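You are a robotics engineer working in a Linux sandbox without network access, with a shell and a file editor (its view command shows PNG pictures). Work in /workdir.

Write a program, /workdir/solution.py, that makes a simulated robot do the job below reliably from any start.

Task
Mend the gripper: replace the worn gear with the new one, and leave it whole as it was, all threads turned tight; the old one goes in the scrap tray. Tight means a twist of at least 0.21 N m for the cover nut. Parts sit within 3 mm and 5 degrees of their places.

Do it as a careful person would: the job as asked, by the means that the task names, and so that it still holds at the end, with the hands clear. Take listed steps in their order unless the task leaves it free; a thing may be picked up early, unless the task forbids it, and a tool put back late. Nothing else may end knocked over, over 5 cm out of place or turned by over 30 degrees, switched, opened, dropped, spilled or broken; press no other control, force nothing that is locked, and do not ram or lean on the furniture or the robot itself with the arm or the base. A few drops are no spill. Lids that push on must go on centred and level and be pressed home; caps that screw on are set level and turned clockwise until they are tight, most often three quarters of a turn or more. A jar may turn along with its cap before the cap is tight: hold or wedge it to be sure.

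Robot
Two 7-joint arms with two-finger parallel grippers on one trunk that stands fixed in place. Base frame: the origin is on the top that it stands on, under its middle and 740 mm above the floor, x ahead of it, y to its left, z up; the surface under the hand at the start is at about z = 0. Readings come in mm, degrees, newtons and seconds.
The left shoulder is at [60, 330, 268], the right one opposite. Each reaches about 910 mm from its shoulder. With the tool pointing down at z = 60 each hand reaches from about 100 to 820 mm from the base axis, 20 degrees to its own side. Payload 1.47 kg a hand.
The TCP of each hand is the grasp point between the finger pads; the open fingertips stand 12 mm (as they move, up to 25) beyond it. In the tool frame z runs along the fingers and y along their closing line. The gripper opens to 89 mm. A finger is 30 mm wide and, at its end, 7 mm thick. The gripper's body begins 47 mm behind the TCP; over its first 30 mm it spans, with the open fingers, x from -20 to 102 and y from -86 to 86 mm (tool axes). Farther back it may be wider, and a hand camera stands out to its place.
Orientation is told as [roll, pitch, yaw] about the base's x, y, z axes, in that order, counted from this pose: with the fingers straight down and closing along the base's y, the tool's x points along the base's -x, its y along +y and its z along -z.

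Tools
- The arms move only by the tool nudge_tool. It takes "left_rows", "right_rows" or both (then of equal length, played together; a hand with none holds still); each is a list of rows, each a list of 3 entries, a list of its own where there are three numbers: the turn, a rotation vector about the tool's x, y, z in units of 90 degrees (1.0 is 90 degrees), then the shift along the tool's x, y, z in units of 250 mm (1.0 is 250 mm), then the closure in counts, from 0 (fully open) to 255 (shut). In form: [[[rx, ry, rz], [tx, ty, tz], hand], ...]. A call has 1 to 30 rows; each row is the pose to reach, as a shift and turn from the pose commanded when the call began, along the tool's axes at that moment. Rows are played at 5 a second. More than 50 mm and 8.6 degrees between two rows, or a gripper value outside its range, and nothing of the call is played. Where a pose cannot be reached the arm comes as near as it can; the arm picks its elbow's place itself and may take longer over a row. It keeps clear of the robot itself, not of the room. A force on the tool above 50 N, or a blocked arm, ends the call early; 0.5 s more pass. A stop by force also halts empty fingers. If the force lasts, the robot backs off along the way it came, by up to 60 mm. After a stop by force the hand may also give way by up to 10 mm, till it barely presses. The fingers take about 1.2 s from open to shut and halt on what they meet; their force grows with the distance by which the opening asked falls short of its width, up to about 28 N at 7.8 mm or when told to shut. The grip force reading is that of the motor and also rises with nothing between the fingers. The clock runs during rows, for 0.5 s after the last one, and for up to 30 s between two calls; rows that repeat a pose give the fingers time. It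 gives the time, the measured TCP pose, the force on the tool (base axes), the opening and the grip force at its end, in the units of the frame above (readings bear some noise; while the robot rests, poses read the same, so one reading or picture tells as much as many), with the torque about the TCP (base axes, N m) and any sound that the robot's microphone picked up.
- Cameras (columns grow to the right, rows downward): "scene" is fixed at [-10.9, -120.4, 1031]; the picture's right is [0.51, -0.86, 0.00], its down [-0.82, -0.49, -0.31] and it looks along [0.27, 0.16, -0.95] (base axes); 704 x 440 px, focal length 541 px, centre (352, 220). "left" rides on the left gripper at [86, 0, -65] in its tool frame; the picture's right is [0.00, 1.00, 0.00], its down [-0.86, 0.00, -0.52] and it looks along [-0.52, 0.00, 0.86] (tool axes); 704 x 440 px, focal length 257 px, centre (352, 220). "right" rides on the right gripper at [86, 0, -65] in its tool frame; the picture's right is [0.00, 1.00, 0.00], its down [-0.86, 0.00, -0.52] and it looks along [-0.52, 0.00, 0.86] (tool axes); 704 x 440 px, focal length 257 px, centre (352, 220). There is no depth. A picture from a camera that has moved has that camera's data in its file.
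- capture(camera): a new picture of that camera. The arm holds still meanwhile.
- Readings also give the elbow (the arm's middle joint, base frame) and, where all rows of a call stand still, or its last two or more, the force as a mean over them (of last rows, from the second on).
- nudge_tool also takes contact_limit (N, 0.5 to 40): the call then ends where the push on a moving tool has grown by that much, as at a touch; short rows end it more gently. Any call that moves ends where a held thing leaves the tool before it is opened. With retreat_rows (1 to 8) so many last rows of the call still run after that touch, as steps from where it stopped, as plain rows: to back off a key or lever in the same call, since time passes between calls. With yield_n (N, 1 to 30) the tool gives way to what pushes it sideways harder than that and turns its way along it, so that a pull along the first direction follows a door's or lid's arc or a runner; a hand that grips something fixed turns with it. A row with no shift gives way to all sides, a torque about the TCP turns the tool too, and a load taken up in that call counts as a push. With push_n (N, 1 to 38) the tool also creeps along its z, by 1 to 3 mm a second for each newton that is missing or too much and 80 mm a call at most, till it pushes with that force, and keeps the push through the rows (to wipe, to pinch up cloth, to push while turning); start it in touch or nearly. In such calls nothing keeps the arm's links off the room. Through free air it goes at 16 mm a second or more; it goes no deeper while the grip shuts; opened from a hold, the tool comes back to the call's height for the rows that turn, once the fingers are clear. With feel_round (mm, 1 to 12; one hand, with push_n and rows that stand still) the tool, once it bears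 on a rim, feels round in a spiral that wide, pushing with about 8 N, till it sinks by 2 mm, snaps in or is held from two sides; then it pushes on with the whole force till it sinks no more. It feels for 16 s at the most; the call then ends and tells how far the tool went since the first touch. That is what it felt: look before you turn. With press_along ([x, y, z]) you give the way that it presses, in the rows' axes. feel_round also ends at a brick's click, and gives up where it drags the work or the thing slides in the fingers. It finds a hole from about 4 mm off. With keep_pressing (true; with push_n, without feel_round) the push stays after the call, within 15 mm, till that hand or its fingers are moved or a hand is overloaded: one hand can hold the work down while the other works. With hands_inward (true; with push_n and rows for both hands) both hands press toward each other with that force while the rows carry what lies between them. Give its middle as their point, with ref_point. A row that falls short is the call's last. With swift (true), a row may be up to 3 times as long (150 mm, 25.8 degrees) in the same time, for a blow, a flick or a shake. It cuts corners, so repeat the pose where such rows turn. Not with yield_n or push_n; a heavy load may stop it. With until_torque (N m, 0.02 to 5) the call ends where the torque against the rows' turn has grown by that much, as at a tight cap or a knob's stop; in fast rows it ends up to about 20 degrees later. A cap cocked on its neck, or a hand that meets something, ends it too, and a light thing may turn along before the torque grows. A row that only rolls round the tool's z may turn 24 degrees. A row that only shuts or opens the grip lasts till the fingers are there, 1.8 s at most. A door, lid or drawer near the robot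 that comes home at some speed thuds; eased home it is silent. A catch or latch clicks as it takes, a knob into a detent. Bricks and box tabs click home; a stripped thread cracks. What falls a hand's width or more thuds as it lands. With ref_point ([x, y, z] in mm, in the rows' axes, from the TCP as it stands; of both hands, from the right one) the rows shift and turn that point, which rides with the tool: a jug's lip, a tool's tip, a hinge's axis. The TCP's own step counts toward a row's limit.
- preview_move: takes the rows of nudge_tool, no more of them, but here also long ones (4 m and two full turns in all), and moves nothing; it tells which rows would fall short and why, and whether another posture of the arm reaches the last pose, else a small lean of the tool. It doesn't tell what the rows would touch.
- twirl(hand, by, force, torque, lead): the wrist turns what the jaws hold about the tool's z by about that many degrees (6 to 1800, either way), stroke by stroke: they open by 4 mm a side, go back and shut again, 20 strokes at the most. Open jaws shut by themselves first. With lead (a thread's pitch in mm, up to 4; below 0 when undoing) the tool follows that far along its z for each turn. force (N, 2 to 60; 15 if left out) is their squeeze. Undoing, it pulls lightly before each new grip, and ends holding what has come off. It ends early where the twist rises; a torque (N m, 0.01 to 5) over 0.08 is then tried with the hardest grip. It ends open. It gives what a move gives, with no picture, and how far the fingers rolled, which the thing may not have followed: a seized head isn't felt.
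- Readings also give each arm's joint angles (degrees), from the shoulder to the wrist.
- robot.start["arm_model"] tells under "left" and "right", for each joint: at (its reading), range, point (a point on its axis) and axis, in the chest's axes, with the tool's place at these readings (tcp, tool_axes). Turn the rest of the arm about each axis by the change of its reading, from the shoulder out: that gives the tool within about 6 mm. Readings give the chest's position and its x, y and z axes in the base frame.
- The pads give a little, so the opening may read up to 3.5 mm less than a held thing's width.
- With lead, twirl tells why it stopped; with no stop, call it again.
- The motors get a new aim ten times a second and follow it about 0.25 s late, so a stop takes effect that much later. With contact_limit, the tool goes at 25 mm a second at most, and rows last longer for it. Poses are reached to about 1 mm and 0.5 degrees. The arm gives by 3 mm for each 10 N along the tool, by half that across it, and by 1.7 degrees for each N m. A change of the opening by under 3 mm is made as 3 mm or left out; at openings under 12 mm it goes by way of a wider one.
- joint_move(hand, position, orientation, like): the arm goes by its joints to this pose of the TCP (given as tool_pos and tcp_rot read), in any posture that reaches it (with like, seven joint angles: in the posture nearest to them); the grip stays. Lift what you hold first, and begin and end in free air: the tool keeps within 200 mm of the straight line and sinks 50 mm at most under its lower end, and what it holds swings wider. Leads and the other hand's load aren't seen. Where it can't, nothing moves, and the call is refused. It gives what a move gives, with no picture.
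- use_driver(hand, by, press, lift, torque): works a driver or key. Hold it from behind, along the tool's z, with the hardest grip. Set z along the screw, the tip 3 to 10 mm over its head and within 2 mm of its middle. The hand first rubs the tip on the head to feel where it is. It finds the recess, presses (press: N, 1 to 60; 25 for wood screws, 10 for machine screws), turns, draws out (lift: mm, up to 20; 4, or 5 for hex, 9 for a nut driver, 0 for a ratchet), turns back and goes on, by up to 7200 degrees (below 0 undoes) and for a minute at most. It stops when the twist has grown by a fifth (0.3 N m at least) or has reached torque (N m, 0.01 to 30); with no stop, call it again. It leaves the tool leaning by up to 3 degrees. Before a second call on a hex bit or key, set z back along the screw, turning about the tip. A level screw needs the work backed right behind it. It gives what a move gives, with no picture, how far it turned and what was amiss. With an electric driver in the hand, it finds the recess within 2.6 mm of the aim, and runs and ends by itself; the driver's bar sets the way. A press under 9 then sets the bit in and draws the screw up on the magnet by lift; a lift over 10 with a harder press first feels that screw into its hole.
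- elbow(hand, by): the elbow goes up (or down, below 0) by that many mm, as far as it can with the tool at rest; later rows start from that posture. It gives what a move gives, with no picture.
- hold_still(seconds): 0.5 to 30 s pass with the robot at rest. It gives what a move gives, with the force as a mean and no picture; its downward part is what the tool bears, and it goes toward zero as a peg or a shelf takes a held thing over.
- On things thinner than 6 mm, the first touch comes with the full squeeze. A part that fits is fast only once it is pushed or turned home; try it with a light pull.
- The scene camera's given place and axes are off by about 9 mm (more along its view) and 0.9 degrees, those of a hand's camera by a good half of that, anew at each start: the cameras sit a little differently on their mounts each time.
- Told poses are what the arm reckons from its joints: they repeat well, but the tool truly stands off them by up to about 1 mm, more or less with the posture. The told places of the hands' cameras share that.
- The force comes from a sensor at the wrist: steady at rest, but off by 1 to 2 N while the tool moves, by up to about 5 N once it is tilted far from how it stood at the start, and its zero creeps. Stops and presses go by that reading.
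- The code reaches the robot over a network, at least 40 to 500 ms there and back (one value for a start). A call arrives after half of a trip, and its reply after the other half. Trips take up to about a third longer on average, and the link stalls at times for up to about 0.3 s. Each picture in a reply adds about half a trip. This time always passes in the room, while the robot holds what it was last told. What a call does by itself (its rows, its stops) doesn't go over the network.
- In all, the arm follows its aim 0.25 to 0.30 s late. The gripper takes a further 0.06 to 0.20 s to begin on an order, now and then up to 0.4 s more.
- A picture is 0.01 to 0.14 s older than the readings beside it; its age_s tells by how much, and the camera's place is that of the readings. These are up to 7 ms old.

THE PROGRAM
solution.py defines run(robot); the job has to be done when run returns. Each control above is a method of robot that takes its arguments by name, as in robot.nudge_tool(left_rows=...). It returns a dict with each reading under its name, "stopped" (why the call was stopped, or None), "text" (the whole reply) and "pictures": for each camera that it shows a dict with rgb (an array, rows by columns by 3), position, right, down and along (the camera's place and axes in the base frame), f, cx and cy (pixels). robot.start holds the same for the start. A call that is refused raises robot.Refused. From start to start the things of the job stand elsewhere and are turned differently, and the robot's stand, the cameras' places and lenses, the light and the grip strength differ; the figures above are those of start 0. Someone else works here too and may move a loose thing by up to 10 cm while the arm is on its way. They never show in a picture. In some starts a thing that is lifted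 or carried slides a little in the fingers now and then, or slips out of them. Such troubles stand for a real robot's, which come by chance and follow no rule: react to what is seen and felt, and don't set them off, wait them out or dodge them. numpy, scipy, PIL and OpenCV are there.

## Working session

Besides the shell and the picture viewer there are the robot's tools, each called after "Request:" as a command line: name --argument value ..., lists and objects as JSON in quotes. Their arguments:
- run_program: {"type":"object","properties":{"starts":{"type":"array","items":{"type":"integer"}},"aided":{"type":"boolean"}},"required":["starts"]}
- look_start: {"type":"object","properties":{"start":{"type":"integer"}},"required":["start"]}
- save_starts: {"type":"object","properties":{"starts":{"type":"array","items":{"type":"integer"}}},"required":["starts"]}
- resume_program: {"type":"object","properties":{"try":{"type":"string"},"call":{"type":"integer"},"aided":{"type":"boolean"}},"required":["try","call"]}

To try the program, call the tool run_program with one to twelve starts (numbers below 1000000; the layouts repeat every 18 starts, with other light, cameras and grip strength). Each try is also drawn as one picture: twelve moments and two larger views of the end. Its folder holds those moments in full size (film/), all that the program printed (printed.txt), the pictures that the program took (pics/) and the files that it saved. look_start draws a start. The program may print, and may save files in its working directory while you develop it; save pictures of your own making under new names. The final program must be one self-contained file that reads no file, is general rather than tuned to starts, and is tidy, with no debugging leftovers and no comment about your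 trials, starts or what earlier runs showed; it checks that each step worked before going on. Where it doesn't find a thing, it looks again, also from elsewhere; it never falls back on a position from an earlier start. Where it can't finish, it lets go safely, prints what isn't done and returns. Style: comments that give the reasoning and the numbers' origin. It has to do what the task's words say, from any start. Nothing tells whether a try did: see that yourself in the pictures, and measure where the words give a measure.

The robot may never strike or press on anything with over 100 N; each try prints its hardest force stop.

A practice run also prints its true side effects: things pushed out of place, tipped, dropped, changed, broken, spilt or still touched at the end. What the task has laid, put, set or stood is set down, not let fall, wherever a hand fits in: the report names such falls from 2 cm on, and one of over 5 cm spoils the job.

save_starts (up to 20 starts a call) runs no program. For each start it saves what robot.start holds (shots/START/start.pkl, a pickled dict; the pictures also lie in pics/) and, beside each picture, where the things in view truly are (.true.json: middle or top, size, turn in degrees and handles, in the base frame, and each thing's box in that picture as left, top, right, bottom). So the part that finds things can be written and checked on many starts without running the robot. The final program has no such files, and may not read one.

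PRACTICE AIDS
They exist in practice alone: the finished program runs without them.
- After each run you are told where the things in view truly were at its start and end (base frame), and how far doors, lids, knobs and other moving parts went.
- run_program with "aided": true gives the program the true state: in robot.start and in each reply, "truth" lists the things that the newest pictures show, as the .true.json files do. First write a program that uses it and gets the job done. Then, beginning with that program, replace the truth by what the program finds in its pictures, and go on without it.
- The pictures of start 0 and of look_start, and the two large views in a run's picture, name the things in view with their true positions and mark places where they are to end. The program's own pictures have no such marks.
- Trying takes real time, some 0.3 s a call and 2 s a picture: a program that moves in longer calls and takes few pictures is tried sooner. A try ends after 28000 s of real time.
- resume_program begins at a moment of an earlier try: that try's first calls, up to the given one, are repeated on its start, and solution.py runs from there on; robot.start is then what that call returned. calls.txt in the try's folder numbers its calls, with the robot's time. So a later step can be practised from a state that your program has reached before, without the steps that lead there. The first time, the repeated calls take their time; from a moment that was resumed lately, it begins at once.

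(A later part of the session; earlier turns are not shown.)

```bash
cd /workdir; cat dev/p1_base.py dev/p2_vision.py
```

```text
"""Mend the rack gripper: nuts off, cover off, worn gear into the scrap tray, new gear
into mesh, cover on, nuts tight.

All places come from the hand cameras: a thing is spotted by its colour, then a wire model
of it is fitted to the edges in the picture. The same fit calibrates each camera's mount.
Lengths are in mm and angles in degrees. The parts' sizes and colours were measured in
calibrated hand-camera pictures.
"""
import itertools
import math
from contextlib import suppress
from copy import copy
from functools import partial

import cv2
import numpy as np
from scipy.signal import fftconvolve
from scipy.spatial.transform import Rotation


class GiveUp(Exception):
    """The job cannot be carried on; the text says why."""


class Dropped(GiveUp):
    """The held part has left the fingers; the job goes on if it can be picked up again."""


# ---------------------------------------------------------------------------- geometry

def from_rotvec(degrees):
    return Rotation.from_rotvec(degrees, degrees=True).as_matrix()


def to_rotvec(matrix):
    return Rotation.from_matrix(matrix).as_rotvec(degrees=True)


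def rot_z(angle):
    return from_rotvec([0, 0, angle])


def wrap(angle, period=360.0):
    return (angle + period / 2) % period - period / 2


def bearing(vector):
    return math.degrees(math.atan2(vector[1], vector[0]))


def apart(a, b):
    """Level distance between two places."""
    return math.hypot(a[0] - b[0], a[1] - b[1])


def at_height(place, z):
    return np.array([place[0], place[1], z], float)


# A thing's pose is [x, y, z, tilt about x, tilt about y, yaw] of the middle of its foot.

def level_pose(place, z=0.0, yaw=0.0):
    return np.array([place[0], place[1], z, 0, 0, yaw], float)


def axes_of(pose):
    return from_rotvec([pose[3], pose[4], 0]) @ rot_z(pose[5])


def pose_of(place, axes):
    normal = axes[:, 2]
    tilt = np.degrees([-normal[1], normal[0]])          # good for the small tilts of a grip
    return np.r_[place, tilt, bearing(axes[:, 0])]


def tilt_of(pose):
    return math.hypot(pose[3], pose[4])


def overturned(pose, height):
    """The pose of a thing that stands on its head, with its foot that high on this pose's axis."""
    return np.r_[pose[:3] + height * axes_of(pose)[:, 2], pose[3:5] * (1 - 180 / tilt_of(pose)), 0]


DOWN = np.diag([-1.0, 1.0, -1.0])       # the tool's axes at roll = pitch = yaw = 0
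UP = np.array([0.0, 0.0, 1.0])
FULL_OPENING = 88.8


def tool_axes(yaw, lean=0.0):
    """The tool's axes at that yaw, leaning about the fingers' closing line."""
    return rot_z(yaw) @ DOWN @ from_rotvec([0, -lean, 0])


def tip_reach(opening):
    """How far the fingertips stand beyond the TCP; measured by touching the table."""
    return float(np.interp(opening, [0, 19, 33, 54, 70, 89], [25, 25, 24.5, 21.9, 18.5, 12.1]))


# ---------------------------------------------------------------------------- wire models

# What sets an edge's inner side off from its outer side, as weights of red, green, blue.
ANY, TEAL, YELLOW, RED = (0, 0, 0), (-1, 0, 1), (1, 0, -1), (1, -1, 0)


def ring(radius, count=24, middle=(0, 0)):
    """A shape is an array of points on its rim, each with the outward direction."""
    angles = np.arange(count) * 2 * np.pi / count
    outward = np.c_[np.cos(angles), np.sin(angles)]
    return np.c_[middle + radius * outward, outward]


def polygon(corners, spacing):
    """The shape with these corners, given counter-clockwise."""
    rows = []
    for a, b in zip(np.array(corners, float), np.roll(corners, -1, axis=0)):
        length = np.linalg.norm(b - a)
        count = max(1, round(length / spacing))
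        rows += [[*(a + (b - a) * (k + 0.5) / count), (b - a)[1] / length, (a - b)[0] / length]
                 for k in range(count)]
    return np.array(rows)


def rectangle(x0, x1, y0, y1, spacing=6.0):
    return polygon([(x0, y0), (x1, y0), (x1, y1), (x0, y1)], spacing)


def toothed_wheel():
    """Twelve teeth of module 2.5, one of them along x."""
    flank = [(11.7, 2.0), (14.8, 1.8), (17.4, 0.7)]
    tooth = [(r, -half) for r, half in flank] + flank[::-1]
    return polygon([rot_z(30 * k)[:2, :2] @ point for k in range(12) for point in tooth], 3.0)


def outline(shape, z, colour=ANY, facing=0):
    """Edge samples: point, outward direction, colour, and whether the wall under the edge
    must face the camera (1), face away (-1) or may do either."""
    n = len(shape)
    return np.c_[shape[:, :2], np.full(n, z), shape[:, 2:], np.zeros(n),
                 np.tile(colour, (n, 1)), np.full(n, facing)]


def silhouette(shape, foot, top, colour):
    """A slab ends at its foot on the camera's side and at its top on the far side."""
    return np.vstack([outline(shape, foot, colour, 1), outline(shape, top, colour, -1)])


class Model:
    """Edges to fit, boxes (low corner, high corner) that may hide them, and the share of the
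    edges that is enough for a find. A part that can tumble also has its body as discs (radius,
    foot, top), the widest first, and the tilts at which that body comes to rest on a table."""

    def __init__(self, edges, boxes=(), enough=0.55, discs=(), rests=()):
        self.edges = np.vstack(edges)
        self.boxes = np.array(boxes, float).reshape(-1, 2, 3)
        self.enough, self.discs, self.rests = enough, discs, rests

    def joined(self, other, offset):
        edges = other.edges + np.r_[offset, np.zeros(7)]
        return Model([self.edges, edges], [*self.boxes, *(other.boxes + offset)])


# The parts' walls mirror what is near them, so only the edges of their top faces are used.
# An overturned nut still matches over half of these, an upright one 0.8 or more.
NUT = Model([outline(ring(13.8, 32), 15.8, YELLOW), outline(ring(3.6, 8), 16)], enough=0.68,
            discs=[(13.8, 5, 16), (7.5, 0, 5)], rests=(0, 41, 90, 180))
# Overturned it shows the same rim, here kept at the same height, with the boss above that.
# About half of the boss's edge is found then; on an upright nut, a quarter at the most.
BOSS_TOP = 21.0
NUT_UNDERSIDE = Model([outline(ring(13.8, 32), 15.8, YELLOW), outline(ring(3.4, 16), BOSS_TOP)])
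NUT_BOSS = Model([outline(ring(7.7, 24), BOSS_TOP)], enough=0.35)
COVER = Model([outline(rectangle(-38, 38, -73, 73), 5, TEAL), outline(ring(18), 21)],
              [[(-17, -17, 5), (17, 17, 20)]])
BORE, HUB_TOP = 4.5, 22.0
GEAR = Model([outline(toothed_wheel(), 10), outline(ring(9), HUB_TOP), outline(ring(BORE, 12), HUB_TOP)],
             [[(-8.5, -8.5, 10), (8.5, 8.5, 21)]], discs=[(16.8, 0, 10), (9, 10, HUB_TOP)], rests=(0, 90, 122, 180))
GEAR_UNDERSIDE = Model([outline(toothed_wheel(), HUB_TOP), outline(ring(BORE, 12), HUB_TOP)])
# Its corners are rounded, but nothing else is red and of that size.
TRAY = Model([outline(rectangle(-50.4, 50.4, -65.4, 65.4), 30, RED)], enough=0.25)
FAINT = 0.35        # the share of edges that will do where the thing is known to be there

# The fixture's frame has its origin on the table under the gear's pin, x towards the motor
# and y along the two studs.
GEAR_SEAT, PIN_TOP = 39.0, 59.0
COVER_SEAT, NUT_SEAT, THREAD_START, STUD_TOP = 50.0, 55.0, 61.0, 71.0
STUDS = (-62.0, 62.0)
FIXTURE_EXTENT = np.array([(-106, -90), (100, 90)])
FIXTURE_TOP = 76.0
PLATE = Model([silhouette(rectangle(-95, 100, -90, 90), 0, 8, YELLOW)],
              [[(-39, -74, 8), (39, 74, 54)],           # housing
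               [(38, -36, 8), (78, 36, 74)],            # motor
               [(76, -42, 8), (90, 42, 78)],            # its bracket
               [(-106, -56, 8), (-38, 56, 55)]])        # jaws and their rail
# The jaws stand here when a gear with a tooth along x meshes with both racks.
JAWS = (-44.0, 44.0)
JAW = Model([outline(rectangle(-104, -56, -5.8, 5.8, 3.0), 56.2)], enough=0.7)
PITCH_RADIUS = 15.0
WHOLE = PLATE.joined(COVER, (0, 0, COVER_SEAT))
for stud, jaw in zip(STUDS, JAWS):
    WHOLE = WHOLE.joined(NUT, (0, stud, NUT_SEAT)).joined(JAW, (0, jaw, 0))


# ---------------------------------------------------------------------------- pictures

# Top views share one grid: rows run along the base's x, columns along its y.
GRID_CORNER, GRID_STEP, GRID_SHAPE = np.array([-100.0, -900.0]), 2.0, (520, 900)
GRID = GRID_CORNER + GRID_STEP * np.dstack(np.indices(GRID_SHAPE))


def cell_of(place):
    index = np.round((np.asarray(place)[..., :2] - GRID_CORNER) / GRID_STEP).astype(int)
    index = np.clip(index, 0, np.array(GRID_SHAPE) - 1)
    return index[..., 0], index[..., 1]


def tidied(mask, operation, cells):
    return cv2.morphologyEx(np.uint8(mask), operation, np.ones((cells, cells), np.uint8)) > 0


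def depth_within(mask):
    """For each grid cell, how far it lies within the mask; below 0 outside it."""
    inside, outside = (cv2.distanceTransform(np.uint8(side), cv2.DIST_L2, 5) for side in (mask, ~mask))
    return (inside - outside) * GRID_STEP


def hull_of(mask):
    """The convex hull of the mask's largest patch."""
    contours = cv2.findContours(np.uint8(mask), cv2.RETR_EXTERNAL, cv2.CHAIN_APPROX_SIMPLE)[0]
    corners = cv2.convexHull(max(contours, key=cv2.contourArea))
    return cv2.fillConvexPoly(np.zeros(GRID_SHAPE, np.uint8), corners, 1) > 0


# Colours are told by two tints, log(green / red) and log(green / blue), less those of the
# table. That takes out shadows and the camera's colour cast. Measured: table within 0.06
# (its glare down to -0.15, -0.07), grey (-0.24, -0.08), teal (0.85, -0.22),
# brass (-0.4, 0.5), brown (-0.7, 0.3), red (-1.4, 0).
COLOURS = {
    "table": lambda a, b: (a > -0.16) & (a < 0.14) & (abs(b) < 0.11),
    "grey": lambda a, b: (a < -0.17) & (a > -0.36) & (b < 0.03) & (b > -0.2),
    "teal": lambda a, b: (a > 0.25) & (b < -0.08),
    "brass": lambda a, b: (a < -0.2) & (a > -1.0) & (b > 0.1),
    "red": lambda a, b: (a < -0.85) & (b < 0.3),
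}


def hidden(eye, points, boxes):
    """Which of the points the boxes hide from the eye."""
    rays = (points - eye)[:, None, None] + 1e-9
    cuts = (boxes - eye)[None] / rays
    enter, leave = cuts.min(axis=2).max(axis=2), cuts.max(axis=2).min(axis=2)
    return ((enter < leave) & (enter < 0.995) & (leave > 0)).any(axis=1)


def finger_boxes(opening):
    """Pads, their holders and the links, in the tool's frame, with a millimetre to spare."""
    tip, half = tip_reach(opening), opening / 2
    one = [[(-16, half - 0.5, tip - 25), (16, half + 10, tip + 1)],
           [(-18, half - 0.5, tip - 45), (18, half + 16, tip - 20)],
           [(-20, min(half, 35) - 1, -70), (20, 90, tip - 38)]]
    return np.concatenate([one, np.multiply(one, (1, -1, 1))])


class Shot:
    """A picture of a hand's camera, with the tool's pose at that time."""

    def __init__(self, hand):
        picture = hand.robot.capture(camera=hand.side)["pictures"][hand.side]
        self.hand, self.p, self.R, self.fingers = hand, hand.p, hand.R, finger_boxes(hand.opening)
        self.f = picture["f"]
        self.centre = np.array([picture["cx"], picture["cy"]]) - 0.5    # pixel 0 is centred on 0.5
        self.rgb = cv2.GaussianBlur(np.float32(picture["rgb"]), (0, 0), 0.6)

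    def camera(self, mount=None):
        """Its place and its axes (right, down, along) in the base frame."""
        mount = self.hand.mount if mount is None else mount
        return (self.p + self.R @ (self.hand.camera_place + mount[:3]),
                self.R @ self.hand.camera_axes @ from_rotvec(mount[3:]))

    def project(self, points, mount=None):
        eye, axes = self.camera(mount)
        rays = (points - eye) @ axes
        return self.centre + self.f * rays[..., :2] / np.maximum(rays[..., 2:], 1.0)

    def sample(self, image, points):
        """What an image in this picture's pixels shows at a square of points."""
        return cv2.remap(image, np.float32(np.clip(self.project(points), -9, 9999)), None, cv2.INTER_LINEAR)

    def mask(self, colour, z):
        """Where that colour lies on the grid, if it lies at height z."""
        log = np.log(cv2.GaussianBlur(self.rgb, (0, 0), 0.8) + 6)
        a, b = log[..., 1] - log[..., 0], log[..., 1] - log[..., 2]
        lit = self.rgb.max(axis=2) > 22             # darker pixels are mostly grain
        if self.hand.table_tint is None:
            green = lit & (a > 0.12) & (a < 0.45) & (b > 0) & (b < 0.3)
            self.hand.table_tint = np.median(a[green]), np.median(b[green])
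        found = lit & COLOURS[colour](a - self.hand.table_tint[0], b - self.hand.table_tint[1])
        return self.sample(np.uint8(found), np.dstack([GRID, np.full(GRID_SHAPE, z)])) > 0

    def blobs(self, colour, z, size, slack=0.25):
        """Level poses of the patches of that colour and about that size (width, length)."""
        mask = np.uint8(tidied(self.mask(colour, z), cv2.MORPH_CLOSE, 3))
        poses = []
        for contour in cv2.findContours(mask, cv2.RETR_EXTERNAL, cv2.CHAIN_APPROX_SIMPLE)[0]:
            corners = GRID_CORNER + GRID_STEP * cv2.boxPoints(cv2.minAreaRect(contour))[:, ::-1]
            sides = sorted(np.diff(corners[:3], axis=0), key=np.linalg.norm)
            if np.all(abs(np.linalg.norm(sides, axis=1) - size) < 5 + slack * np.array(size)):
                poses.append(level_pose(corners.mean(axis=0), 0, bearing(sides[0])))
        return poses

    def circles(self, points, radius):
        """For a level square of points a millimetre apart: how well the edges follow a circle
        round each, up to 1. Directions are squared, so that either side may be the darker."""
        slopes = np.gradient(np.log(self.sample(self.rgb, points) + 20), axis=(0, 1))
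        edges = ((slopes[0] + 1j * slopes[1]) ** 2).sum(axis=2)
        span = np.arange(-int(radius) - 2, radius + 2)
        offsets = span[:, None] + 1j * span
        rim = np.exp(-(abs(offsets) - radius) ** 2 - 2j * np.angle(offsets))
        return fftconvolve(edges / (abs(edges) + 0.05 ** 2), rim / abs(rim).sum(), "same").real

    def trace(self, model, pose, mount=None):
        """The model's edges in view: their samples, pixels and outward directions there."""
        axes, eye = axes_of(pose), self.camera(mount)[0]
        edges = model.edges
        points, outward = edges[:, :3] @ axes.T + pose[:3], edges[:, 3:6] @ axes.T
        pixels = self.project(points, mount)
        along = self.project(points + 0.1 * np.cross(axes[:, 2], outward), mount) - pixels
        across = along[:, ::-1] * (1, -1) / (np.linalg.norm(along, axis=1)[:, None] + 1e-9)
        across *= np.sign(((self.project(points + 0.1 * outward, mount) - pixels) * across).sum(axis=1))[:, None]
        # The gripper's body fills the picture's lowest 25 rows.
        seen = np.all((pixels > 4) & (pixels < 2 * self.centre - (4, 25)), axis=1)
        seen &= edges[:, 9] * ((eye - points) * outward).sum(axis=1) >= 0
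        for place, frame, boxes in [(pose[:3], axes, model.boxes), (self.p, self.R, self.fingers)]:
            seen &= ~hidden((eye - place) @ frame, (points - place) @ frame, boxes)
        return edges[seen], pixels[seen], across[seen]

    def contrast(self, edges, pixels, across, offsets):
        """The step in colour over one pixel at these offsets across each edge, relative to
        the brightness there, so that edges in the hand's shadow count too."""
        def colours(shift):
            spots = pixels[:, None] + (offsets[:, None] + shift) * across[:, None]
            sideways = across[:, None, ::-1] * (0.7, -0.7)
            return sum(cv2.remap(self.rgb, np.float32(spots + k * sideways), None, cv2.INTER_CUBIC,
                                 borderMode=cv2.BORDER_REPLICATE) for k in (-1, 0, 1)) / 3
        inner, outer = colours(-0.5), colours(0.5)
        weights = edges[:, None, 6:9]
        step = np.where(weights.any(axis=2), ((inner - outer) * weights).sum(axis=2),
                        np.linalg.norm(inner - outer, axis=2))
        return step / (inner.mean(axis=(1, 2)) + 20)[:, None]

    def match(self, model, pose, mount, reach):
        """For each edge sample in view, the strongest edge within reach (pixels).
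        Gives the samples that have one, its pixel and direction, and the number in view."""
        edges, pixels, across = self.trace(model, pose, mount)
        if not len(edges):
            return edges, pixels, across, 0
        offsets = np.arange(-reach - 0.5, reach + 0.6, 0.5)
        score = self.contrast(edges, pixels, across, offsets)
        best, rows = score[:, 1:-1].argmax(axis=1) + 1, np.arange(len(edges))
        before, peak, after = (score[rows, best + k] for k in (-1, 0, 1))
        good = (peak >= before) & (peak >= after) & (peak > 0.05)       # grain stays under 0.04
        offset = offsets[best] + 0.25 * (before - after) / np.minimum(before - 2 * peak + after, -1e-9)
        return edges[good], (pixels + offset[:, None] * across)[good], across[good], len(edges)


def fit(shots, model, pose, spread, reaches=(3, 2, 1.5), mount_spread=np.zeros(6)):
    """Moves the model onto the pictures' edges, looking for them within ever smaller reaches.
    The spreads say how far the pose and the camera's mount may be off; 0 holds a value fast.
    Gives the pose, the mount and the share of the edges in view that lie within 0.7 pixels."""
    first, spread = np.r_[pose, shots[0].hand.mount], np.r_[spread, mount_spread]
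    free = np.flatnonzero(spread)
    values = first.copy()

    def misses(values):
        axes = axes_of(values)
        return np.concatenate([
            ((shot.project(edges[:, :3] @ axes.T + values[:3], values[6:]) - pixels) * across).sum(axis=1)
            for shot, (edges, pixels, across, _) in zip(shots, matches)])

    for reach in reaches:
        matches = [shot.match(model, values[:6], values[6:], reach) for shot in shots]
        miss = misses(values)
        slopes = np.stack([(misses(values + 1e-3 * np.eye(12)[i]) - miss) / 1e-3 for i in free], axis=1)
        # The edges' errors are not independent; together they weigh like errors of one pixel.
        stiffness, step = spread[free] ** -2.0, np.zeros(len(free))
        for scale in np.geomspace(reach / 2, max(0.3, reach / 12), 6):
            weights = 1 / (1 + ((miss + slopes @ step) / scale) ** 2)       # stray edges fade out
            step = -np.linalg.solve(slopes.T @ (weights[:, None] * slopes) + np.diag(stiffness),
                                    slopes.T @ (weights * miss) + stiffness * (values - first)[free])
        values[free] += step
    in_view = sum(match[3] for match in matches)
    return values[:6], values[6:], np.sum(abs(misses(values)) < 0.7) / max(in_view, 20)


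def best_of(shots, model, poses):
    """The pose whose edges show the most contrast: a start for a fit among look-alike edges."""
    def strength(shot, pose):
        edges, pixels, across = shot.trace(model, pose)
        return np.minimum(shot.contrast(edges, pixels, across, np.zeros(1)), 0.3).mean() if len(edges) else 0
    return max(poses, key=lambda pose: sum(strength(shot, pose) for shot in shots))


def fit_face(shots, part, twins, models, radius):
    """The best pose of these models, about level and near the part's last one; or None.
    They are fitted where the pictures agree best on a circle of that radius at their top."""
    top = part.model.edges[:, 2].max()
    z, x, y = np.mgrid[top:top + FIXTURE_TOP:2.5, -100:101, -100:101]
    points = np.stack([part.pose[0] + x, part.pose[1] + y, z], axis=-1)
    votes = np.array([sum(shot.circles(level, radius) for shot in shots) for level in points])
    turns = [np.r_[0, 0, 0, tilts, yaw] for tilts in itertools.product(range(-40, 41, 10), repeat=2)
             for yaw in range(0, part.period or 1, 6) if math.hypot(*tilts) < 45]
    best, most = None, 0.55
    for _ in range(6):
        middle = points.reshape(-1, 3)[votes.argmax()]
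        votes[np.linalg.norm(points - middle, axis=-1) < 15] = 0
        poses = [np.r_[middle - top * axes_of(turn)[:, 2], turn[3:]] for turn in turns]
        for model in models:
            pose, _, support = fit(shots, model, best_of(shots, model, poses),
                                   (4, 4, 4, 10, 10, 8 if part.period else 0), (5, 3, 2, 1.5, 1.5))
            possible = pose[2] > -5 and all(math.dist(pose[:3], twin[:3]) > 12 for twin in twins)
            if support > most and tilt_of(pose) < 45 and possible:
                best, most = pose, support
    return best


def fit_top(shots, part, twins):
    """The pose of a fallen part that lies about level, either way up, on whatever it has landed; or None."""
    pose = fit_face(shots, part, twins, (NUT, NUT_UNDERSIDE) if part.model is NUT else (part.model,), part.width / 2)
    if pose is not None and part.model is NUT:
        if fit(shots, NUT_BOSS, pose, (0.5, 0.5, 0.5, 0, 0, 0), (2, 1.5))[2] > NUT_BOSS.enough:
            return overturned(pose, BOSS_TOP)
    if pose is None and part.model is GEAR:
        pose = fit_face(shots, part, twins, (GEAR_UNDERSIDE,), BORE)
        if pose is not None:
            return overturned(pose, HUB_TOP)
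    return pose


def fit_body(shots, part, allowed):
    """The pose of a part that lies on the table, on the allowed cells, in any way; or None.
    It is the pose whose body covers most of the part's colour and least of the table's."""
    level = 10.0
    gains = [np.float32(shot.mask(part.colour, level) & allowed) - shot.mask("table", level) for shot in shots]
    row, column = np.unravel_index(cv2.blur(sum(gains), (11, 11))[25:-25, 25:-25].argmax(), np.array(GRID_SHAPE) - 50)
    windows = [gain[row:row + 51, column:column + 51] for gain in gains]
    body = np.array([[(*point[:2], z) for point in ring(radius) for z in ends] for radius, *ends in part.model.discs])
    best, most = None, 0.45 * len(shots) * math.pi * (part.radius / GRID_STEP) ** 2
    for tilt, heading in itertools.product(part.model.rests, range(0, 360, 10)):
        pose = np.r_[GRID[row + 25, column + 25], 0, rot_z(heading)[:2, 1] * tilt, 0]
        points = body @ axes_of(pose).T
        pose[:3] -= (*points[0].mean(axis=0)[:2], points[..., 2].min())
        score = 0
        for shot, window in zip(shots, windows):
            eye = shot.camera()[0]
            rays = pose[:3] + points - eye
            shadows = (eye + rays * (level - eye[2]) / rays[..., 2:])[..., :2] - GRID[row + 5, column + 5]
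            stencil = np.zeros((164, 164), np.float32)      # 41 cells, drawn four times as fine
            for shadow in shadows:
                cv2.fillConvexPoly(stencil, cv2.convexHull(np.int32(shadow[:, ::-1] / GRID_STEP * 4 + 2)), 1)
            stencil = cv2.resize(stencil, (41, 41), interpolation=cv2.INTER_AREA)
            score += cv2.matchTemplate(window, stencil, cv2.TM_CCORR)
        if score.max() > most:
            pose[:2] += GRID_STEP * (np.array(np.unravel_index(score.argmax(), score.shape)) - 5)
            best, most = pose, score.max()
    return best
```

```bash
cd /workdir; cat dev/p3_hand.py; sed -n 1,330p dev/p4_job.py
```

```text
# ---------------------------------------------------------------------------- the arms

# Level reach from the shoulder with the tool upright, from the arm's model with a margin.
# Each degree of lean takes the wrist 4.3 mm outward, and so both limits inward.
NEAR, FAR, GAIN_BY_LEAN, MOST_LEAN = 235.0, 670.0, 4.3, 32.0
ROLL_RANGE = 140.0                      # of the last joint's 175; the elbow's drift takes the rest
WOUND_UP = 168.0                        # of the 175 that joints 1 and 3 have
HIGH = 380.0                            # TCP height well above the leaflet, the tallest thing (265)
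TOOL_LENGTH = 210.0                     # from the wrist's middle to the TCP
SHUT = 255


class Hand:
    """One arm, moved in base coordinates."""

    def __init__(self, robot, side):
        self.robot, self.side = robot, side
        self.sign = 1 if side == "left" else -1
        start = robot.start
        self.shoulder = (np.array(start["chest position"]) + np.array(start["chest axes"]).T
                         @ start["arm_model"][side]["point"][0])
        self.closure, self.held = 0, None
        self.read(start)
        self.aim_p, self.aim_R = self.p, self.R
        picture = start["pictures"][side]
        self.camera_place = self.R.T @ (picture["position"] - self.p)
        told_axes = np.c_[picture["right"], picture["down"], picture["along"]]
        self.camera_axes = Rotation.from_matrix(self.R.T @ told_axes).as_matrix()
        self.mount = np.zeros(6)        # the camera's true shift and turn from that told place
        self.table_tint = None

    def read(self, reply):
        """Takes a reply's readings. Gives why its call stopped, or None."""
        self.p = np.array(reply[self.side + "_tool_pos"], float)
        self.angles = [float(angle) for angle in reply[self.side + "_tcp_rot"]]
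        self.R = Rotation.from_euler("xyz", self.angles, degrees=True).as_matrix() @ DOWN
        self.yaw, self.lean = self.angles[2], math.hypot(*self.angles[:2])
        self.opening = float(reply[self.side + "_gripper_width"])
        self.pull = -float(reply[self.side + "_contact_force"][2])
        self.joints = [float(angle) for angle in reply[self.side + "_joint angles"]]
        self.elbow = np.array(reply[self.side + "_elbow"], float)
        return reply.get("stopped")

    def reaches(self, place, lean=0.0):
        """Also for an array of places. Near the other shoulder the arm would have to duck."""
        own, other = (np.linalg.norm(place[..., :2] - self.shoulder[:2] * (1, k), axis=-1) for k in (1, -1))
        wrist = own + GAIN_BY_LEAN * lean
        return (wrist > NEAR - 1) & (wrist < FAR) & (other > 210)

    def lean_for(self, place):
        return float(np.clip((NEAR - apart(place, self.shoulder)) / GAIN_BY_LEAN, 0, MOST_LEAN))

    def drawn_in(self, place, z):
        """Over that place at height z, or as near to it as the arm's length allows there."""
        far = math.sqrt(FAR ** 2 - (z + TOOL_LENGTH - self.shoulder[2]) ** 2)
        return at_height(self.shoulder + (place[:3] - self.shoulder) * min(1, far / apart(place, self.shoulder)), z)

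    def facing(self, place):
        """The yaw with the camera beyond the place: the last joint is then in mid range,
        and a lean takes the wrist straight away from the shoulder."""
        return bearing(place[:2] - self.shoulder[:2]) + 180

    def turn_to(self, place, yaw):
        """The turn to that yaw which suits the last joint, and that joint's angle after it."""
        swing = wrap(self.facing(place) - self.facing(self.p))
        roll = wrap(self.joints[6] + self.sign * (yaw - self.yaw - swing))
        return self.sign * (roll - self.joints[6]) + swing, roll

    def play(self, poses, **options):
        """One call through these poses. Gives why it stopped, or None."""
        rows = [[(to_rotvec(self.aim_R.T @ R) / 90).tolist(), (self.aim_R.T @ (p - self.aim_p) / 250).tolist(),
                 self.closure] for p, R in poses]
        stopped = self.read(self.robot.nudge_tool(**{self.side + "_rows": rows}, **options))
        # Rows count from the commanded pose, which is never told. The measured one is off it
        # by half a millimetre of stick and slip, so only a part of a small error is believed.
        place, axes = poses[-1]
        trust = 1.0 if stopped or np.linalg.norm(self.p - place) > 1.5 else 0.35
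        self.aim_p = place + trust * (self.p - place)
        self.aim_R = axes @ from_rotvec(trust * to_rotvec(axes.T @ self.R))
        if self.held and self.opening < self.held.width / 3:
            print(f"The {self.held.name} has slipped out of the fingers.")
            raise Dropped(f"the {self.held.name} is lost")
        return stopped

    def follow(self, places, yaw=None, lean=None, step=35.0, **options):
        """Along straight lines through the places, by step a row, taking up the yaw and the
        lean (about the fingers' closing line) on the way. Gives why it stopped, or None."""
        first_yaw = bearing(self.aim_R[:, 1]) - 90
        turn = 0.0 if yaw is None else self.turn_to(places[-1], yaw)[0] + wrap(self.yaw - first_yaw)
        tilt = to_rotvec(tool_axes(first_yaw).T @ self.aim_R)
        change = np.zeros(3) if lean is None else (0, -lean, 0) - tilt
        corners = np.array([self.aim_p, *places], float)
        lengths = np.r_[0, np.cumsum(np.linalg.norm(np.diff(corners, axis=0), axis=1) + 1e-6)]
        # A row may turn by 8.6 degrees at the most.
        count = math.ceil(max(lengths[-1] / step, (abs(turn) + np.linalg.norm(change)) / 7))
        poses = [(np.array([np.interp(share * lengths[-1], lengths, axis) for axis in corners.T]),
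                  tool_axes(first_yaw + share * turn) @ from_rotvec(tilt + share * change))
                 for share in np.arange(1, count + 1) / count]
        for first in range(0, count, 24):               # 24 rows stay under half a turn
            chunk = poses[first:first + 24]
            stopped = self.play(chunk + chunk[-1:], **options)      # the arm lags by over a row
            if stopped:
                return stopped
            place, axes = chunk[-1]
            if np.linalg.norm(place - self.p) > 10 or np.linalg.norm(to_rotvec(axes.T @ self.R)) > 1.5:
                return "the arm fell short"
        return None

    def shift(self, rise, **options):
        """Straight up or down. Gives why it stopped, or None."""
        return self.follow([self.aim_p + rise * UP], **options)

    def use(self, control, **arguments):
        """Calls a control that moves the arm by itself."""
        reply = control(hand=self.side, **arguments)
        self.read(reply)
        self.aim_p, self.aim_R = self.p, self.R
        return reply

    def unwind(self):
        """Where the upper arm passes the upright, joints 1 and 3 can wind against each other up
        to their ends. They are set back high up and near the shoulder, since the tool swings
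        meanwhile. Then the hand returns to its place. Gives why it stopped, or None."""
        here, above, outward = self.p, self.drawn_in(self.p, HIGH), self.p - self.shoulder
        near = at_height(self.shoulder + outward * 330 / apart(here, self.shoulder), HIGH)
        self.follow([above])            # as far as the joints let it; drawing in eases them
        self.follow([near])
        elbow_on_top = [-self.sign * bearing(outward), -30, 0, 120, 0, 90, self.joints[6]]      # by the arm's model
        with suppress(self.robot.Refused):
            self.use(self.robot.joint_move, position=near.tolist(), orientation=self.angles, like=elbow_on_top)
        return self.follow([above]) or self.follow([here], step=5, contact_limit=8)

    def go(self, places, yaw=None, lean=None, step=35.0):
        """A move through free air; if it is stopped, one more try at a creeping pace."""
        stopped = self.follow(places, yaw, lean, step)
        if max(abs(self.joints[0]), abs(self.joints[2])) > WOUND_UP:
            stopped = self.unwind() or stopped
        if stopped:
            rest = [at_height(self.p, max(self.p[2], *(p[2] for p in places))), *places[-2:]]
            stopped = self.follow(rest, yaw, lean, 5.0, contact_limit=15)
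            if stopped:
                raise GiveUp(f"the {self.side} arm's way is not free ({stopped})")

    def travel(self, place, yaw=None, lean=0.0):
        """Up, across and down, so that the hand crosses at the greater of the two heights."""
        top = max(self.p[2], place[2])
        if top > self.p[2] + 3:
            self.go([self.drawn_in(self.p, top)])
        self.go([self.drawn_in(place, top), place], yaw, lean)
        if self.elbow[2] < self.shoulder[2] + 100:      # sagging further, it could sweep the table
            self.use(self.robot.elbow, by=200)

    def stay(self, **options):
        return self.play([(self.aim_p, self.aim_R)] * 2, **options)

    def open(self, opening):
        self.held, self.closure = None, round(SHUT * (1 - opening / FULL_OPENING))
        self.stay()

    def shut(self):
        self.closure = SHUT
        self.stay()

    def twirl(self, **arguments):
        """Gives why it stopped (an empty text for no stop) and how far the fingers rolled."""
        self.held = None
        reply = self.use(self.robot.twirl, **arguments)
        stopped = reply["stopped"] or ""
        self.closure = SHUT if "still held" in stopped else round(SHUT * (1 - self.opening / FULL_OPENING))
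        return stopped, abs(float(reply["fingers rolled"]))


# ---------------------------------------------------------------------------- the things

LOOK_UP = 115.0                 # TCP above a part's foot for a close look; clears the fixture too
CARRY_LOW = 38.0                # a carried part's foot clears the tray's rim (30) ...
CARRY_HIGH = FIXTURE_TOP + 8    # ... and the fixture only where it has to
TRAY_FLOOR = 4.0
TIGHT = 0.26                    # N m: the 0.21 asked for, and the wrist sensor's error
THREAD_PITCH = 1.0
THREAD_TURN = 360 * (THREAD_START - NUT_SEAT) / THREAD_PITCH
HAND_RADIUS = 95.0              # the gripper's body spans 86 mm to either side
POST_CLEARANCE = 160.0          # nearer to the trunk's post than this x, the forearm would meet it
LEDGE = 50.0                    # the wall behind the table has a ledge that juts out by about 40 mm
TIPPING_LEAN = 20.0             # the camera, 86 mm out, then still clears the table
ATTEMPTS = 6


class Thing:
    """Something loose, with the pose where it was last seen or put.
    It looks the same after a turn by `period`; None stands for any turn."""

    def __init__(self, name, colour, size, height, model, period):
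        self.name, self.colour, self.size, self.height = name, colour, np.array(size), height
        self.model, self.period = model, period
        self.oblong = size[0] != size[1]
        self.radius = math.hypot(*size) / 2 if self.oblong else size[0] / 2
        self.pose = None

    def distance(self, places):
        """Level distance from its outline; 0 within it."""
        local = (places[..., :2] - self.pose[:2]) @ rot_z(self.pose[5])[:2, :2]
        if self.oblong:
            return np.linalg.norm(np.maximum(abs(local) - self.size / 2, 0), axis=-1)
        return np.maximum(np.linalg.norm(local, axis=-1) - self.radius, 0)


class Part(Thing):
    """Gripped by something round, `width` across, with the fingertips `tip` above its foot.
    In the gripper it sits at `y` and height `seat`, on a pin or studs that end at `entry`."""

    def __init__(self, name, colour, size, height, model, period, width, tip, y, seat, entry):
        super().__init__(name, colour, size, height, model, period)
        self.width, self.grip_height = width, tip + tip_reach(width)
        self.y, self.seat, self.entry = y, seat, entry
        self.in_hand = None             # its place and axes in the tool's frame


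def make_gear(name, colour):
    return Part(name, colour, (35, 35), 8, GEAR, 30, width=18, tip=12, y=0, seat=GEAR_SEAT, entry=PIN_TOP)


def make_nut(name, stud):
    return Part(name, "brass", (28, 28), 12, NUT, None, width=27.5, tip=3.5, y=stud, seat=NUT_SEAT, entry=STUD_TOP)


class Job:
    def __init__(self, robot):
        self.hands = [Hand(robot, "left"), Hand(robot, "right")]
        self.main = self.helper = self.fixture = self.first_phase = None
        self.table = np.zeros(GRID_SHAPE, bool)         # where bare table has been seen
        self.tray = Thing("scrap tray", "red", (100, 130), 22, TRAY, 180)
        self.cover = Part("cover", "teal", (76, 146), 5, COVER, 180,
                          width=36, tip=7.5, y=0, seat=COVER_SEAT, entry=STUD_TOP)
        self.worn, self.new = make_gear("worn gear", "brass"), make_gear("new gear", "grey")
        self.nuts = [make_nut("first nut", STUDS[0]), make_nut("second nut", STUDS[1])]
        self.things = [self.tray, self.cover, self.worn, self.new, *self.nuts]
        self.obstructed = []                            # places and yaws where fingers met something

    def other(self, hand):
        return self.helper if hand is self.main else self.main

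    # ------------------------------------------------------------------------ places

    def on_fixture(self, y, z, turn=0.0):
        return level_pose(self.fixture[:3] + rot_z(self.fixture[5]) @ (0, y, 0), self.fixture[2] + z,
                          self.fixture[5] + turn)

    def home(self, part):
        return self.on_fixture(part.y, part.seat)

    def from_fixture(self, places):
        """Level distance from the fixture's outline; 0 within it."""
        local = (np.asarray(places)[..., :2] - self.fixture[:2]) @ rot_z(self.fixture[5])[:2, :2]
        return np.linalg.norm(local - np.clip(local, *FIXTURE_EXTENT), axis=-1)

    def room(self, but):
        """For each grid cell, the distance to anything but bare table and that one thing."""
        free = self.table.copy()
        if but.pose is not None:
            free |= but.distance(GRID) < 25             # what it hides, seen aslant
        others = [thing.distance(GRID) for thing in self.things if thing is not but and thing.pose is not None]
        return np.min([depth_within(tidied(free, cv2.MORPH_CLOSE, 5)), self.from_fixture(GRID), *others], axis=0)

    def headroom(self):
        """For each grid cell, the distance to what may be tall: the walls at the table's edges and,
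        like the leaflet, any large patch that is neither bare table nor one of the job's things."""
        known = [self.from_fixture(GRID), *(thing.distance(GRID) for thing in self.things if thing.pose is not None)]
        low = tidied(tidied(self.table, cv2.MORPH_OPEN, 7) | (np.min(known, axis=0) < 25), cv2.MORPH_CLOSE, 15)
        return np.minimum(depth_within(low), depth_within(hull_of(low)) - LEDGE)

    def body_room(self, hand):
        """The headroom for this hand's body and camera, which the robot also keeps 150 mm from
        the other shoulder."""
        return np.minimum(self.headroom(), np.linalg.norm(GRID - self.other(hand).shoulder[:2], axis=2) - 150)

    def free_spot(self, part, hand, lean):
        """A pose on bare table, near to the fixture, with room for the part and the open fingers."""
        def distance(place):
            return np.linalg.norm(GRID - place[:2], axis=2)

        def lack(values, wanted):
            return 5 * np.maximum(wanted - values, 0)
        room, headroom = self.room(part), self.headroom()
        usable = hand.reaches(GRID, lean) & (depth_within(self.main.reaches(GRID)) > 15)
        usable &= (GRID[..., 0] > POST_CLEARANCE) & (headroom > HAND_RADIUS)
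        cost = distance(self.home(part)) + distance(hand.p) + lack(GRID[..., 0], POST_CLEARANCE + 25)
        cost += lack(headroom, HAND_RADIUS + 35) + lack(distance(self.rest_spot(self.helper)), 260)
        # An oblong part counts as two discs, one round each of its ends. The open fingers need
        # 45 mm unless the hand is free to choose its yaw, which a leaning one is not.
        needed = max(12 + (part.size[0] / math.sqrt(2) if part.oblong else part.radius), 45 if lean else 0)
        yaws = self.fixture[5] + np.array([0, 90]) if part.oblong and not lean else [self.held_pose(hand)[5]]
        options = []
        for yaw in yaws:
            end = rot_z(yaw)[:2, 1] * (part.size[1] - part.size[0]) / 2
            space = np.minimum(room[cell_of(GRID + end)], room[cell_of(GRID - end)])
            costs = np.where(usable & (space > needed), cost + 3 * lack(space, 50), np.inf)
            options.append((costs.min(), level_pose(GRID.reshape(-1, 2)[costs.argmin()], 0, yaw)))
        least, pose = min(options, key=lambda option: option[0])
        if least == np.inf:
            raise GiveUp(f"there is no room to lay down the {part.name}")
        return pose

    def swing_spot(self, hand):
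        """A pose on bare table and a yaw at which the hand can swing over by 60 degrees, across the
        arm's direction: that keeps the wrist in mid range. The gripper's body is then 70 mm
        to the side and clears loose parts; the wrist, 75 mm thick to any side, is 180 mm off."""
        room, body_room, from_fixture = self.room(hand.held), self.body_room(hand), self.from_fixture(GRID)
        reach = depth_within(hand.reaches(GRID) & (GRID[..., 0] > POST_CLEARANCE))
        outward = GRID - hand.shoulder[:2]
        outward /= np.linalg.norm(outward, axis=2, keepdims=True) + 1e-9
        options = []
        for turn in (-90, 90):
            fingers, body, wrist = (cell_of(GRID + outward @ rot_z(turn)[:2, :2] * side) for side in (35, 70, 180))
            spare = np.min([reach, reach[wrist], room - 40, room[fingers] - 35, from_fixture[body] - 90,
                            from_fixture[wrist] - 75, body_room - 110, body_room[body] - HAND_RADIUS,
                            body_room[wrist] - 75], axis=0)
            merits = 30 * np.minimum(spare, 20) - np.linalg.norm(GRID - hand.p[:2], axis=2)
            spot = level_pose(GRID.reshape(-1, 2)[merits.argmax()])
            options.append((merits.max(), spare[cell_of(spot)], spot, hand.facing(spot) + turn))
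        _, spare, spot, yaw = max(options, key=lambda option: option[0])
        if spare < -10:
            raise GiveUp(f"there is no room to turn the {hand.held.name} over")
        return spot, yaw

    def route(self, hand, spot, lean):
        """Places from the held part to that spot, round a corner if that keeps it over bare
        table: whatever falls there stays upright and harms nothing."""
        start, end = self.held_pose(hand)[:2], spot[:2]
        room, headroom = self.room(hand.held), self.headroom()

        def cost(line):
            cells = cell_of(line)
            barred = ~hand.reaches(line, np.linspace(hand.lean, lean, len(line)))
            barred |= (headroom[cells] < HAND_RADIUS) | (line[:, 0] < POST_CLEARANCE)
            weights = 1 + 10 * (room[cells] < hand.held.radius + 5) + 100 * barred
            return np.linalg.norm(np.diff(line, axis=0), axis=1) @ weights[1:]
        offsets = np.linspace(-0.5, 0.5, 11) * apart(start, end)
        corners = [(start + end) / 2 + offset for offset in itertools.product(offsets, offsets)]
        return min((np.vstack([np.linspace(start, corner, 30), np.linspace(corner, end, 30)]) for corner in corners),
                   key=cost)

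    def lookout(self, hand, place, z):
        """The nearest spot to that place, at height z, where the hand is free to turn."""
        usable = hand.reaches(GRID) & (GRID[..., 0] > POST_CLEARANCE) & (self.headroom() > HAND_RADIUS + 10)
        distances = np.where(usable, np.linalg.norm(GRID - place[:2], axis=2), np.inf)
        return hand.drawn_in(at_height(GRID.reshape(-1, 2)[distances.argmin()], z), z)

    def approach(self, hand, place, yaw, lean=0.0):
        """Travels there; over the top, if the straight way leads past something tall."""
        way = self.headroom()[cell_of(np.linspace(hand.p, place, 40))]
        if way.min() < min(way[0], way[-1], HAND_RADIUS) - 15:
            hand.go([hand.drawn_in(hand.p, HIGH)])
        hand.travel(place, yaw, lean)

    def rest_spot(self, hand):
        """High up and far from the fixture, but well within the table: walls stand at its edges."""
        inside = depth_within(hull_of(self.table))

        def merit(spot):
            return apart(spot, self.fixture) - 5 * max(0, 150 - inside[cell_of(spot)])
        return max((at_height(hand.shoulder + rot_z(angle) @ (290, 0, 0), HIGH) for angle in range(-40, 41, 5)),
                   key=merit)

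    def rest(self, hand):
        spot = self.rest_spot(hand)
        hand.travel(spot, hand.facing(spot) - hand.sign * 130)      # the camera on the robot's side

    def roomiest(self, hand, thing, place, yaws):
        """Of these yaws at that place, the one with room for the open fingers and for the
        gripper's body, which is felt for at the corners of its outline."""
        room, body_room = self.room(thing), self.body_room(hand)
        probes = np.array([(0, 30), (0, -30), (102, 30), (102, -30), (0, 86), (0, -86), (-45, 0)])

        def merit(yaw):
            spots = place[:2] + probes @ tool_axes(yaw)[:2, :2].T
            fingers = min(room[cell_of(spots[:2])].min(), 15)
            body = min(body_room[cell_of(spots[2:])].min(), 20) + min(self.from_fixture(spots[2:]).min(), 15) / 2
            met = sum(apart(place, where) < 10 and abs(wrap(yaw - tried, 180)) < 25 for where, tried in self.obstructed)
            awkward = hand.turn_to(place, yaw)[0] if hand.held else wrap(yaw - hand.facing(place))
            return 4 * fingers + 2 * body - abs(awkward) / 10 - 60 * met
        return max(yaws, key=merit)

    def sidestep(self, part, yaw):
        """The pads are 30 mm wide, so they can take a part well off their middle. Gives the
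        shift that keeps the open fingers' corners off what the part lies next to."""
        room, axes, half = self.room(part), tool_axes(yaw), part.width / 2
        corners = np.array(list(itertools.product((-16, 16), (-half - 19, -half, half, half + 19), [0]))) @ axes.T
        return max((step * axes[:, 0] for step in (0, -5, 5, -10, 10)),
                   key=lambda shift: min(room[cell_of(part.pose[:3] + corners + shift)].min(), 3))

    def stance(self, hand, thing):
        """Yaw and lean for gripping a thing where it lies."""
        facing, lean = hand.facing(thing.pose), hand.lean_for(thing.pose)
        if lean > 0 or thing is self.tray:
            return facing, lean
        turns = np.arange(-120, 121, 15)
        if thing.oblong:                # the wrist must also reach the yaw that puts it back
            turns = wrap(thing.pose[5] - self.fixture[5]) / 2 + np.arange(-45, 46, 15)
        return self.roomiest(hand, thing, thing.pose, facing + turns), 0.0

    # ------------------------------------------------------------------------ looking

    def look(self, hand):
        shot = Shot(hand)
        self.table |= shot.mask("table", 0)
        return shot

    def overviews(self):
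        """Takes both hands from one wide view to the next, and gives the pictures of each."""
        # From these spots before the shoulders the two cameras cover the table's whole width.
        for x, y, turn in ((260, 190, 135), (260, 190, 45), (300, 260, -45)):
            for hand in self.hands:
                spot = np.array([x, hand.sign * y, HIGH])
                hand.travel(spot, hand.facing(spot) - hand.sign * turn)
            yield [self.look(hand) for hand in self.hands]
            if self.fixture is not None:        # its outer ends show better from the places of rest
                for hand in self.hands:
                    self.rest(hand)
                yield [self.look(hand) for hand in self.hands]

    def survey(self):
        """Finds the fixture, the tray and the new gear from high up, and shares out the work."""
        for shots in self.overviews():
            if self.fixture is None:
                self.fixture = self.spot_fixture(shots)
            for thing, shot in itertools.product((self.tray, self.new), shots):
                if thing.pose is None:
                    thing.pose = self.spot(shot, thing)
            if all(pose is not None for pose in (self.fixture, self.tray.pose, self.new.pose)):
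                break
        else:
            raise GiveUp("the gripper, the tray or the new gear is not to be seen")

        def margin(hand):
            distances = [apart(self.home(nut), hand.shoulder) for nut in self.nuts]
            return min(min(distances) - NEAR, FAR - max(distances), FAR - apart(self.tray.pose, hand.shoulder))
        self.helper, self.main = sorted(self.hands, key=margin)
        if margin(self.main) < 0:
            raise GiveUp("neither arm reaches both the gripper and the tray")
        self.rest(self.helper)
        self.fixture = self.calibrate(self.main, WHOLE, ((0, 220, -120), (-62, 125, -110), (62, 125, -30),
                                                         (-90, 150, 30), (62, 150, 110), (0, 125, 70)))
        for part in (self.cover, self.worn, *self.nuts):
            part.pose = self.home(part)
        self.first_phase = self.mesh_phase()

    def spot_fixture(self, shots):
        """The leaflet shows it too, but only the real one fits the model at its true size."""
        fits = [fit([shot], WHOLE, pose + (0, 0, 0, 0, 0, turn), (15, 15, 10, 2, 2, 6), (14, 8, 4, 2, 1.5))
                for shot in shots for pose in shot.blobs("teal", COVER_SEAT + 5, self.cover.size)
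                for turn in (0, 180)]
        pose, _, support = max(fits, key=lambda result: result[2], default=(None, None, 0))
        return level_pose(pose, 0, pose[5]) if support > 0.6 else None

    def calibrate(self, hand, model, views):
        """Turning the hand over the fixture moves the camera's error round, but not the
        fixture: so one fit to all the views (y, height, turn) gives both. Gives the fixture's pose."""
        # The told camera places are off by about 5 mm and half a degree. From high up that
        # misplaces the fixture by up to 25 mm, while a fit finds home from 15 mm off.
        guesses = [self.fixture + (x, y, 0, 0, 0, 0) for x, y in itertools.product((0, -15, 15), repeat=2)]
        for rise in (0, 40):
            shots = []
            for y, z, turn in views:
                place = self.on_fixture(y, z + rise)[:3]
                hand.travel(place, hand.facing(place) + hand.sign * turn)
                shots.append(self.look(hand))
            fits = [fit(shots, model, guess, (10, 10, 0.5, 0, 0, 3), (24, 16, 8, 4, 2, 1.5, 1.5), (6, 6, 6, 1, 1, 1))
                    for guess in guesses]
            pose, mount, support = max(fits, key=lambda result: result[2])
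            if support > model.enough:
                hand.mount = mount
                return pose
        raise GiveUp(f"the {hand.side} camera's pictures do not fit the gripper")

    def measure(self, shot, thing, pose, slack=3.0):
        """The pose of a thing that stands level within slack of that pose, and the fit's support."""
        reaches = (3 + 2 * slack, 4, 2, 1.5)
        if thing.model is GEAR:         # one tooth looks like the next: try all phases first
            shifts, reaches = np.arange(-slack, slack + 1, 1.5), (2, 1.5, 1.5)
            pose = best_of([shot], GEAR, [pose + (x, y, 0, 0, 0, turn) for x, y, turn
                                          in itertools.product(shifts, shifts, range(-15, 15, 5))])
        pose, _, support = fit([shot], thing.model, pose, (5, 5, 0, 0, 0, 8 if thing.period else 0), reaches)
        return pose, support

    def spot(self, shot, thing, sure=False):
        """The thing's pose on the table, from that picture; None if it is not there."""
        others = [other for other in self.things if other is not thing and other.pose is not None]
        poses = [pose for pose in shot.blobs(thing.colour, thing.height, thing.size)
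                 if all(apart(pose, other.pose) > 15 for other in others if other.colour == thing.colour)
                 and min(apart(pose, hand.shoulder) for hand in self.hands) < FAR]
        if thing.pose is not None:
            poses.sort(key=lambda pose: apart(pose, thing.pose))
            if thing.colour == "brass":     # next to the plate, which is yellow too, it makes no patch of its own
                poses.append(level_pose(thing.pose))
        for pose in poses:
            pose, support = self.measure(shot, thing, pose)
            if support > thing.model.enough or sure and support > FAINT and apart(pose, thing.pose) < 15:
                if thing.oblong and thing.pose is not None:         # keep track of which end is which
                    pose[5] = thing.pose[5] + wrap(pose[5] - thing.pose[5], 180)
                return pose
```

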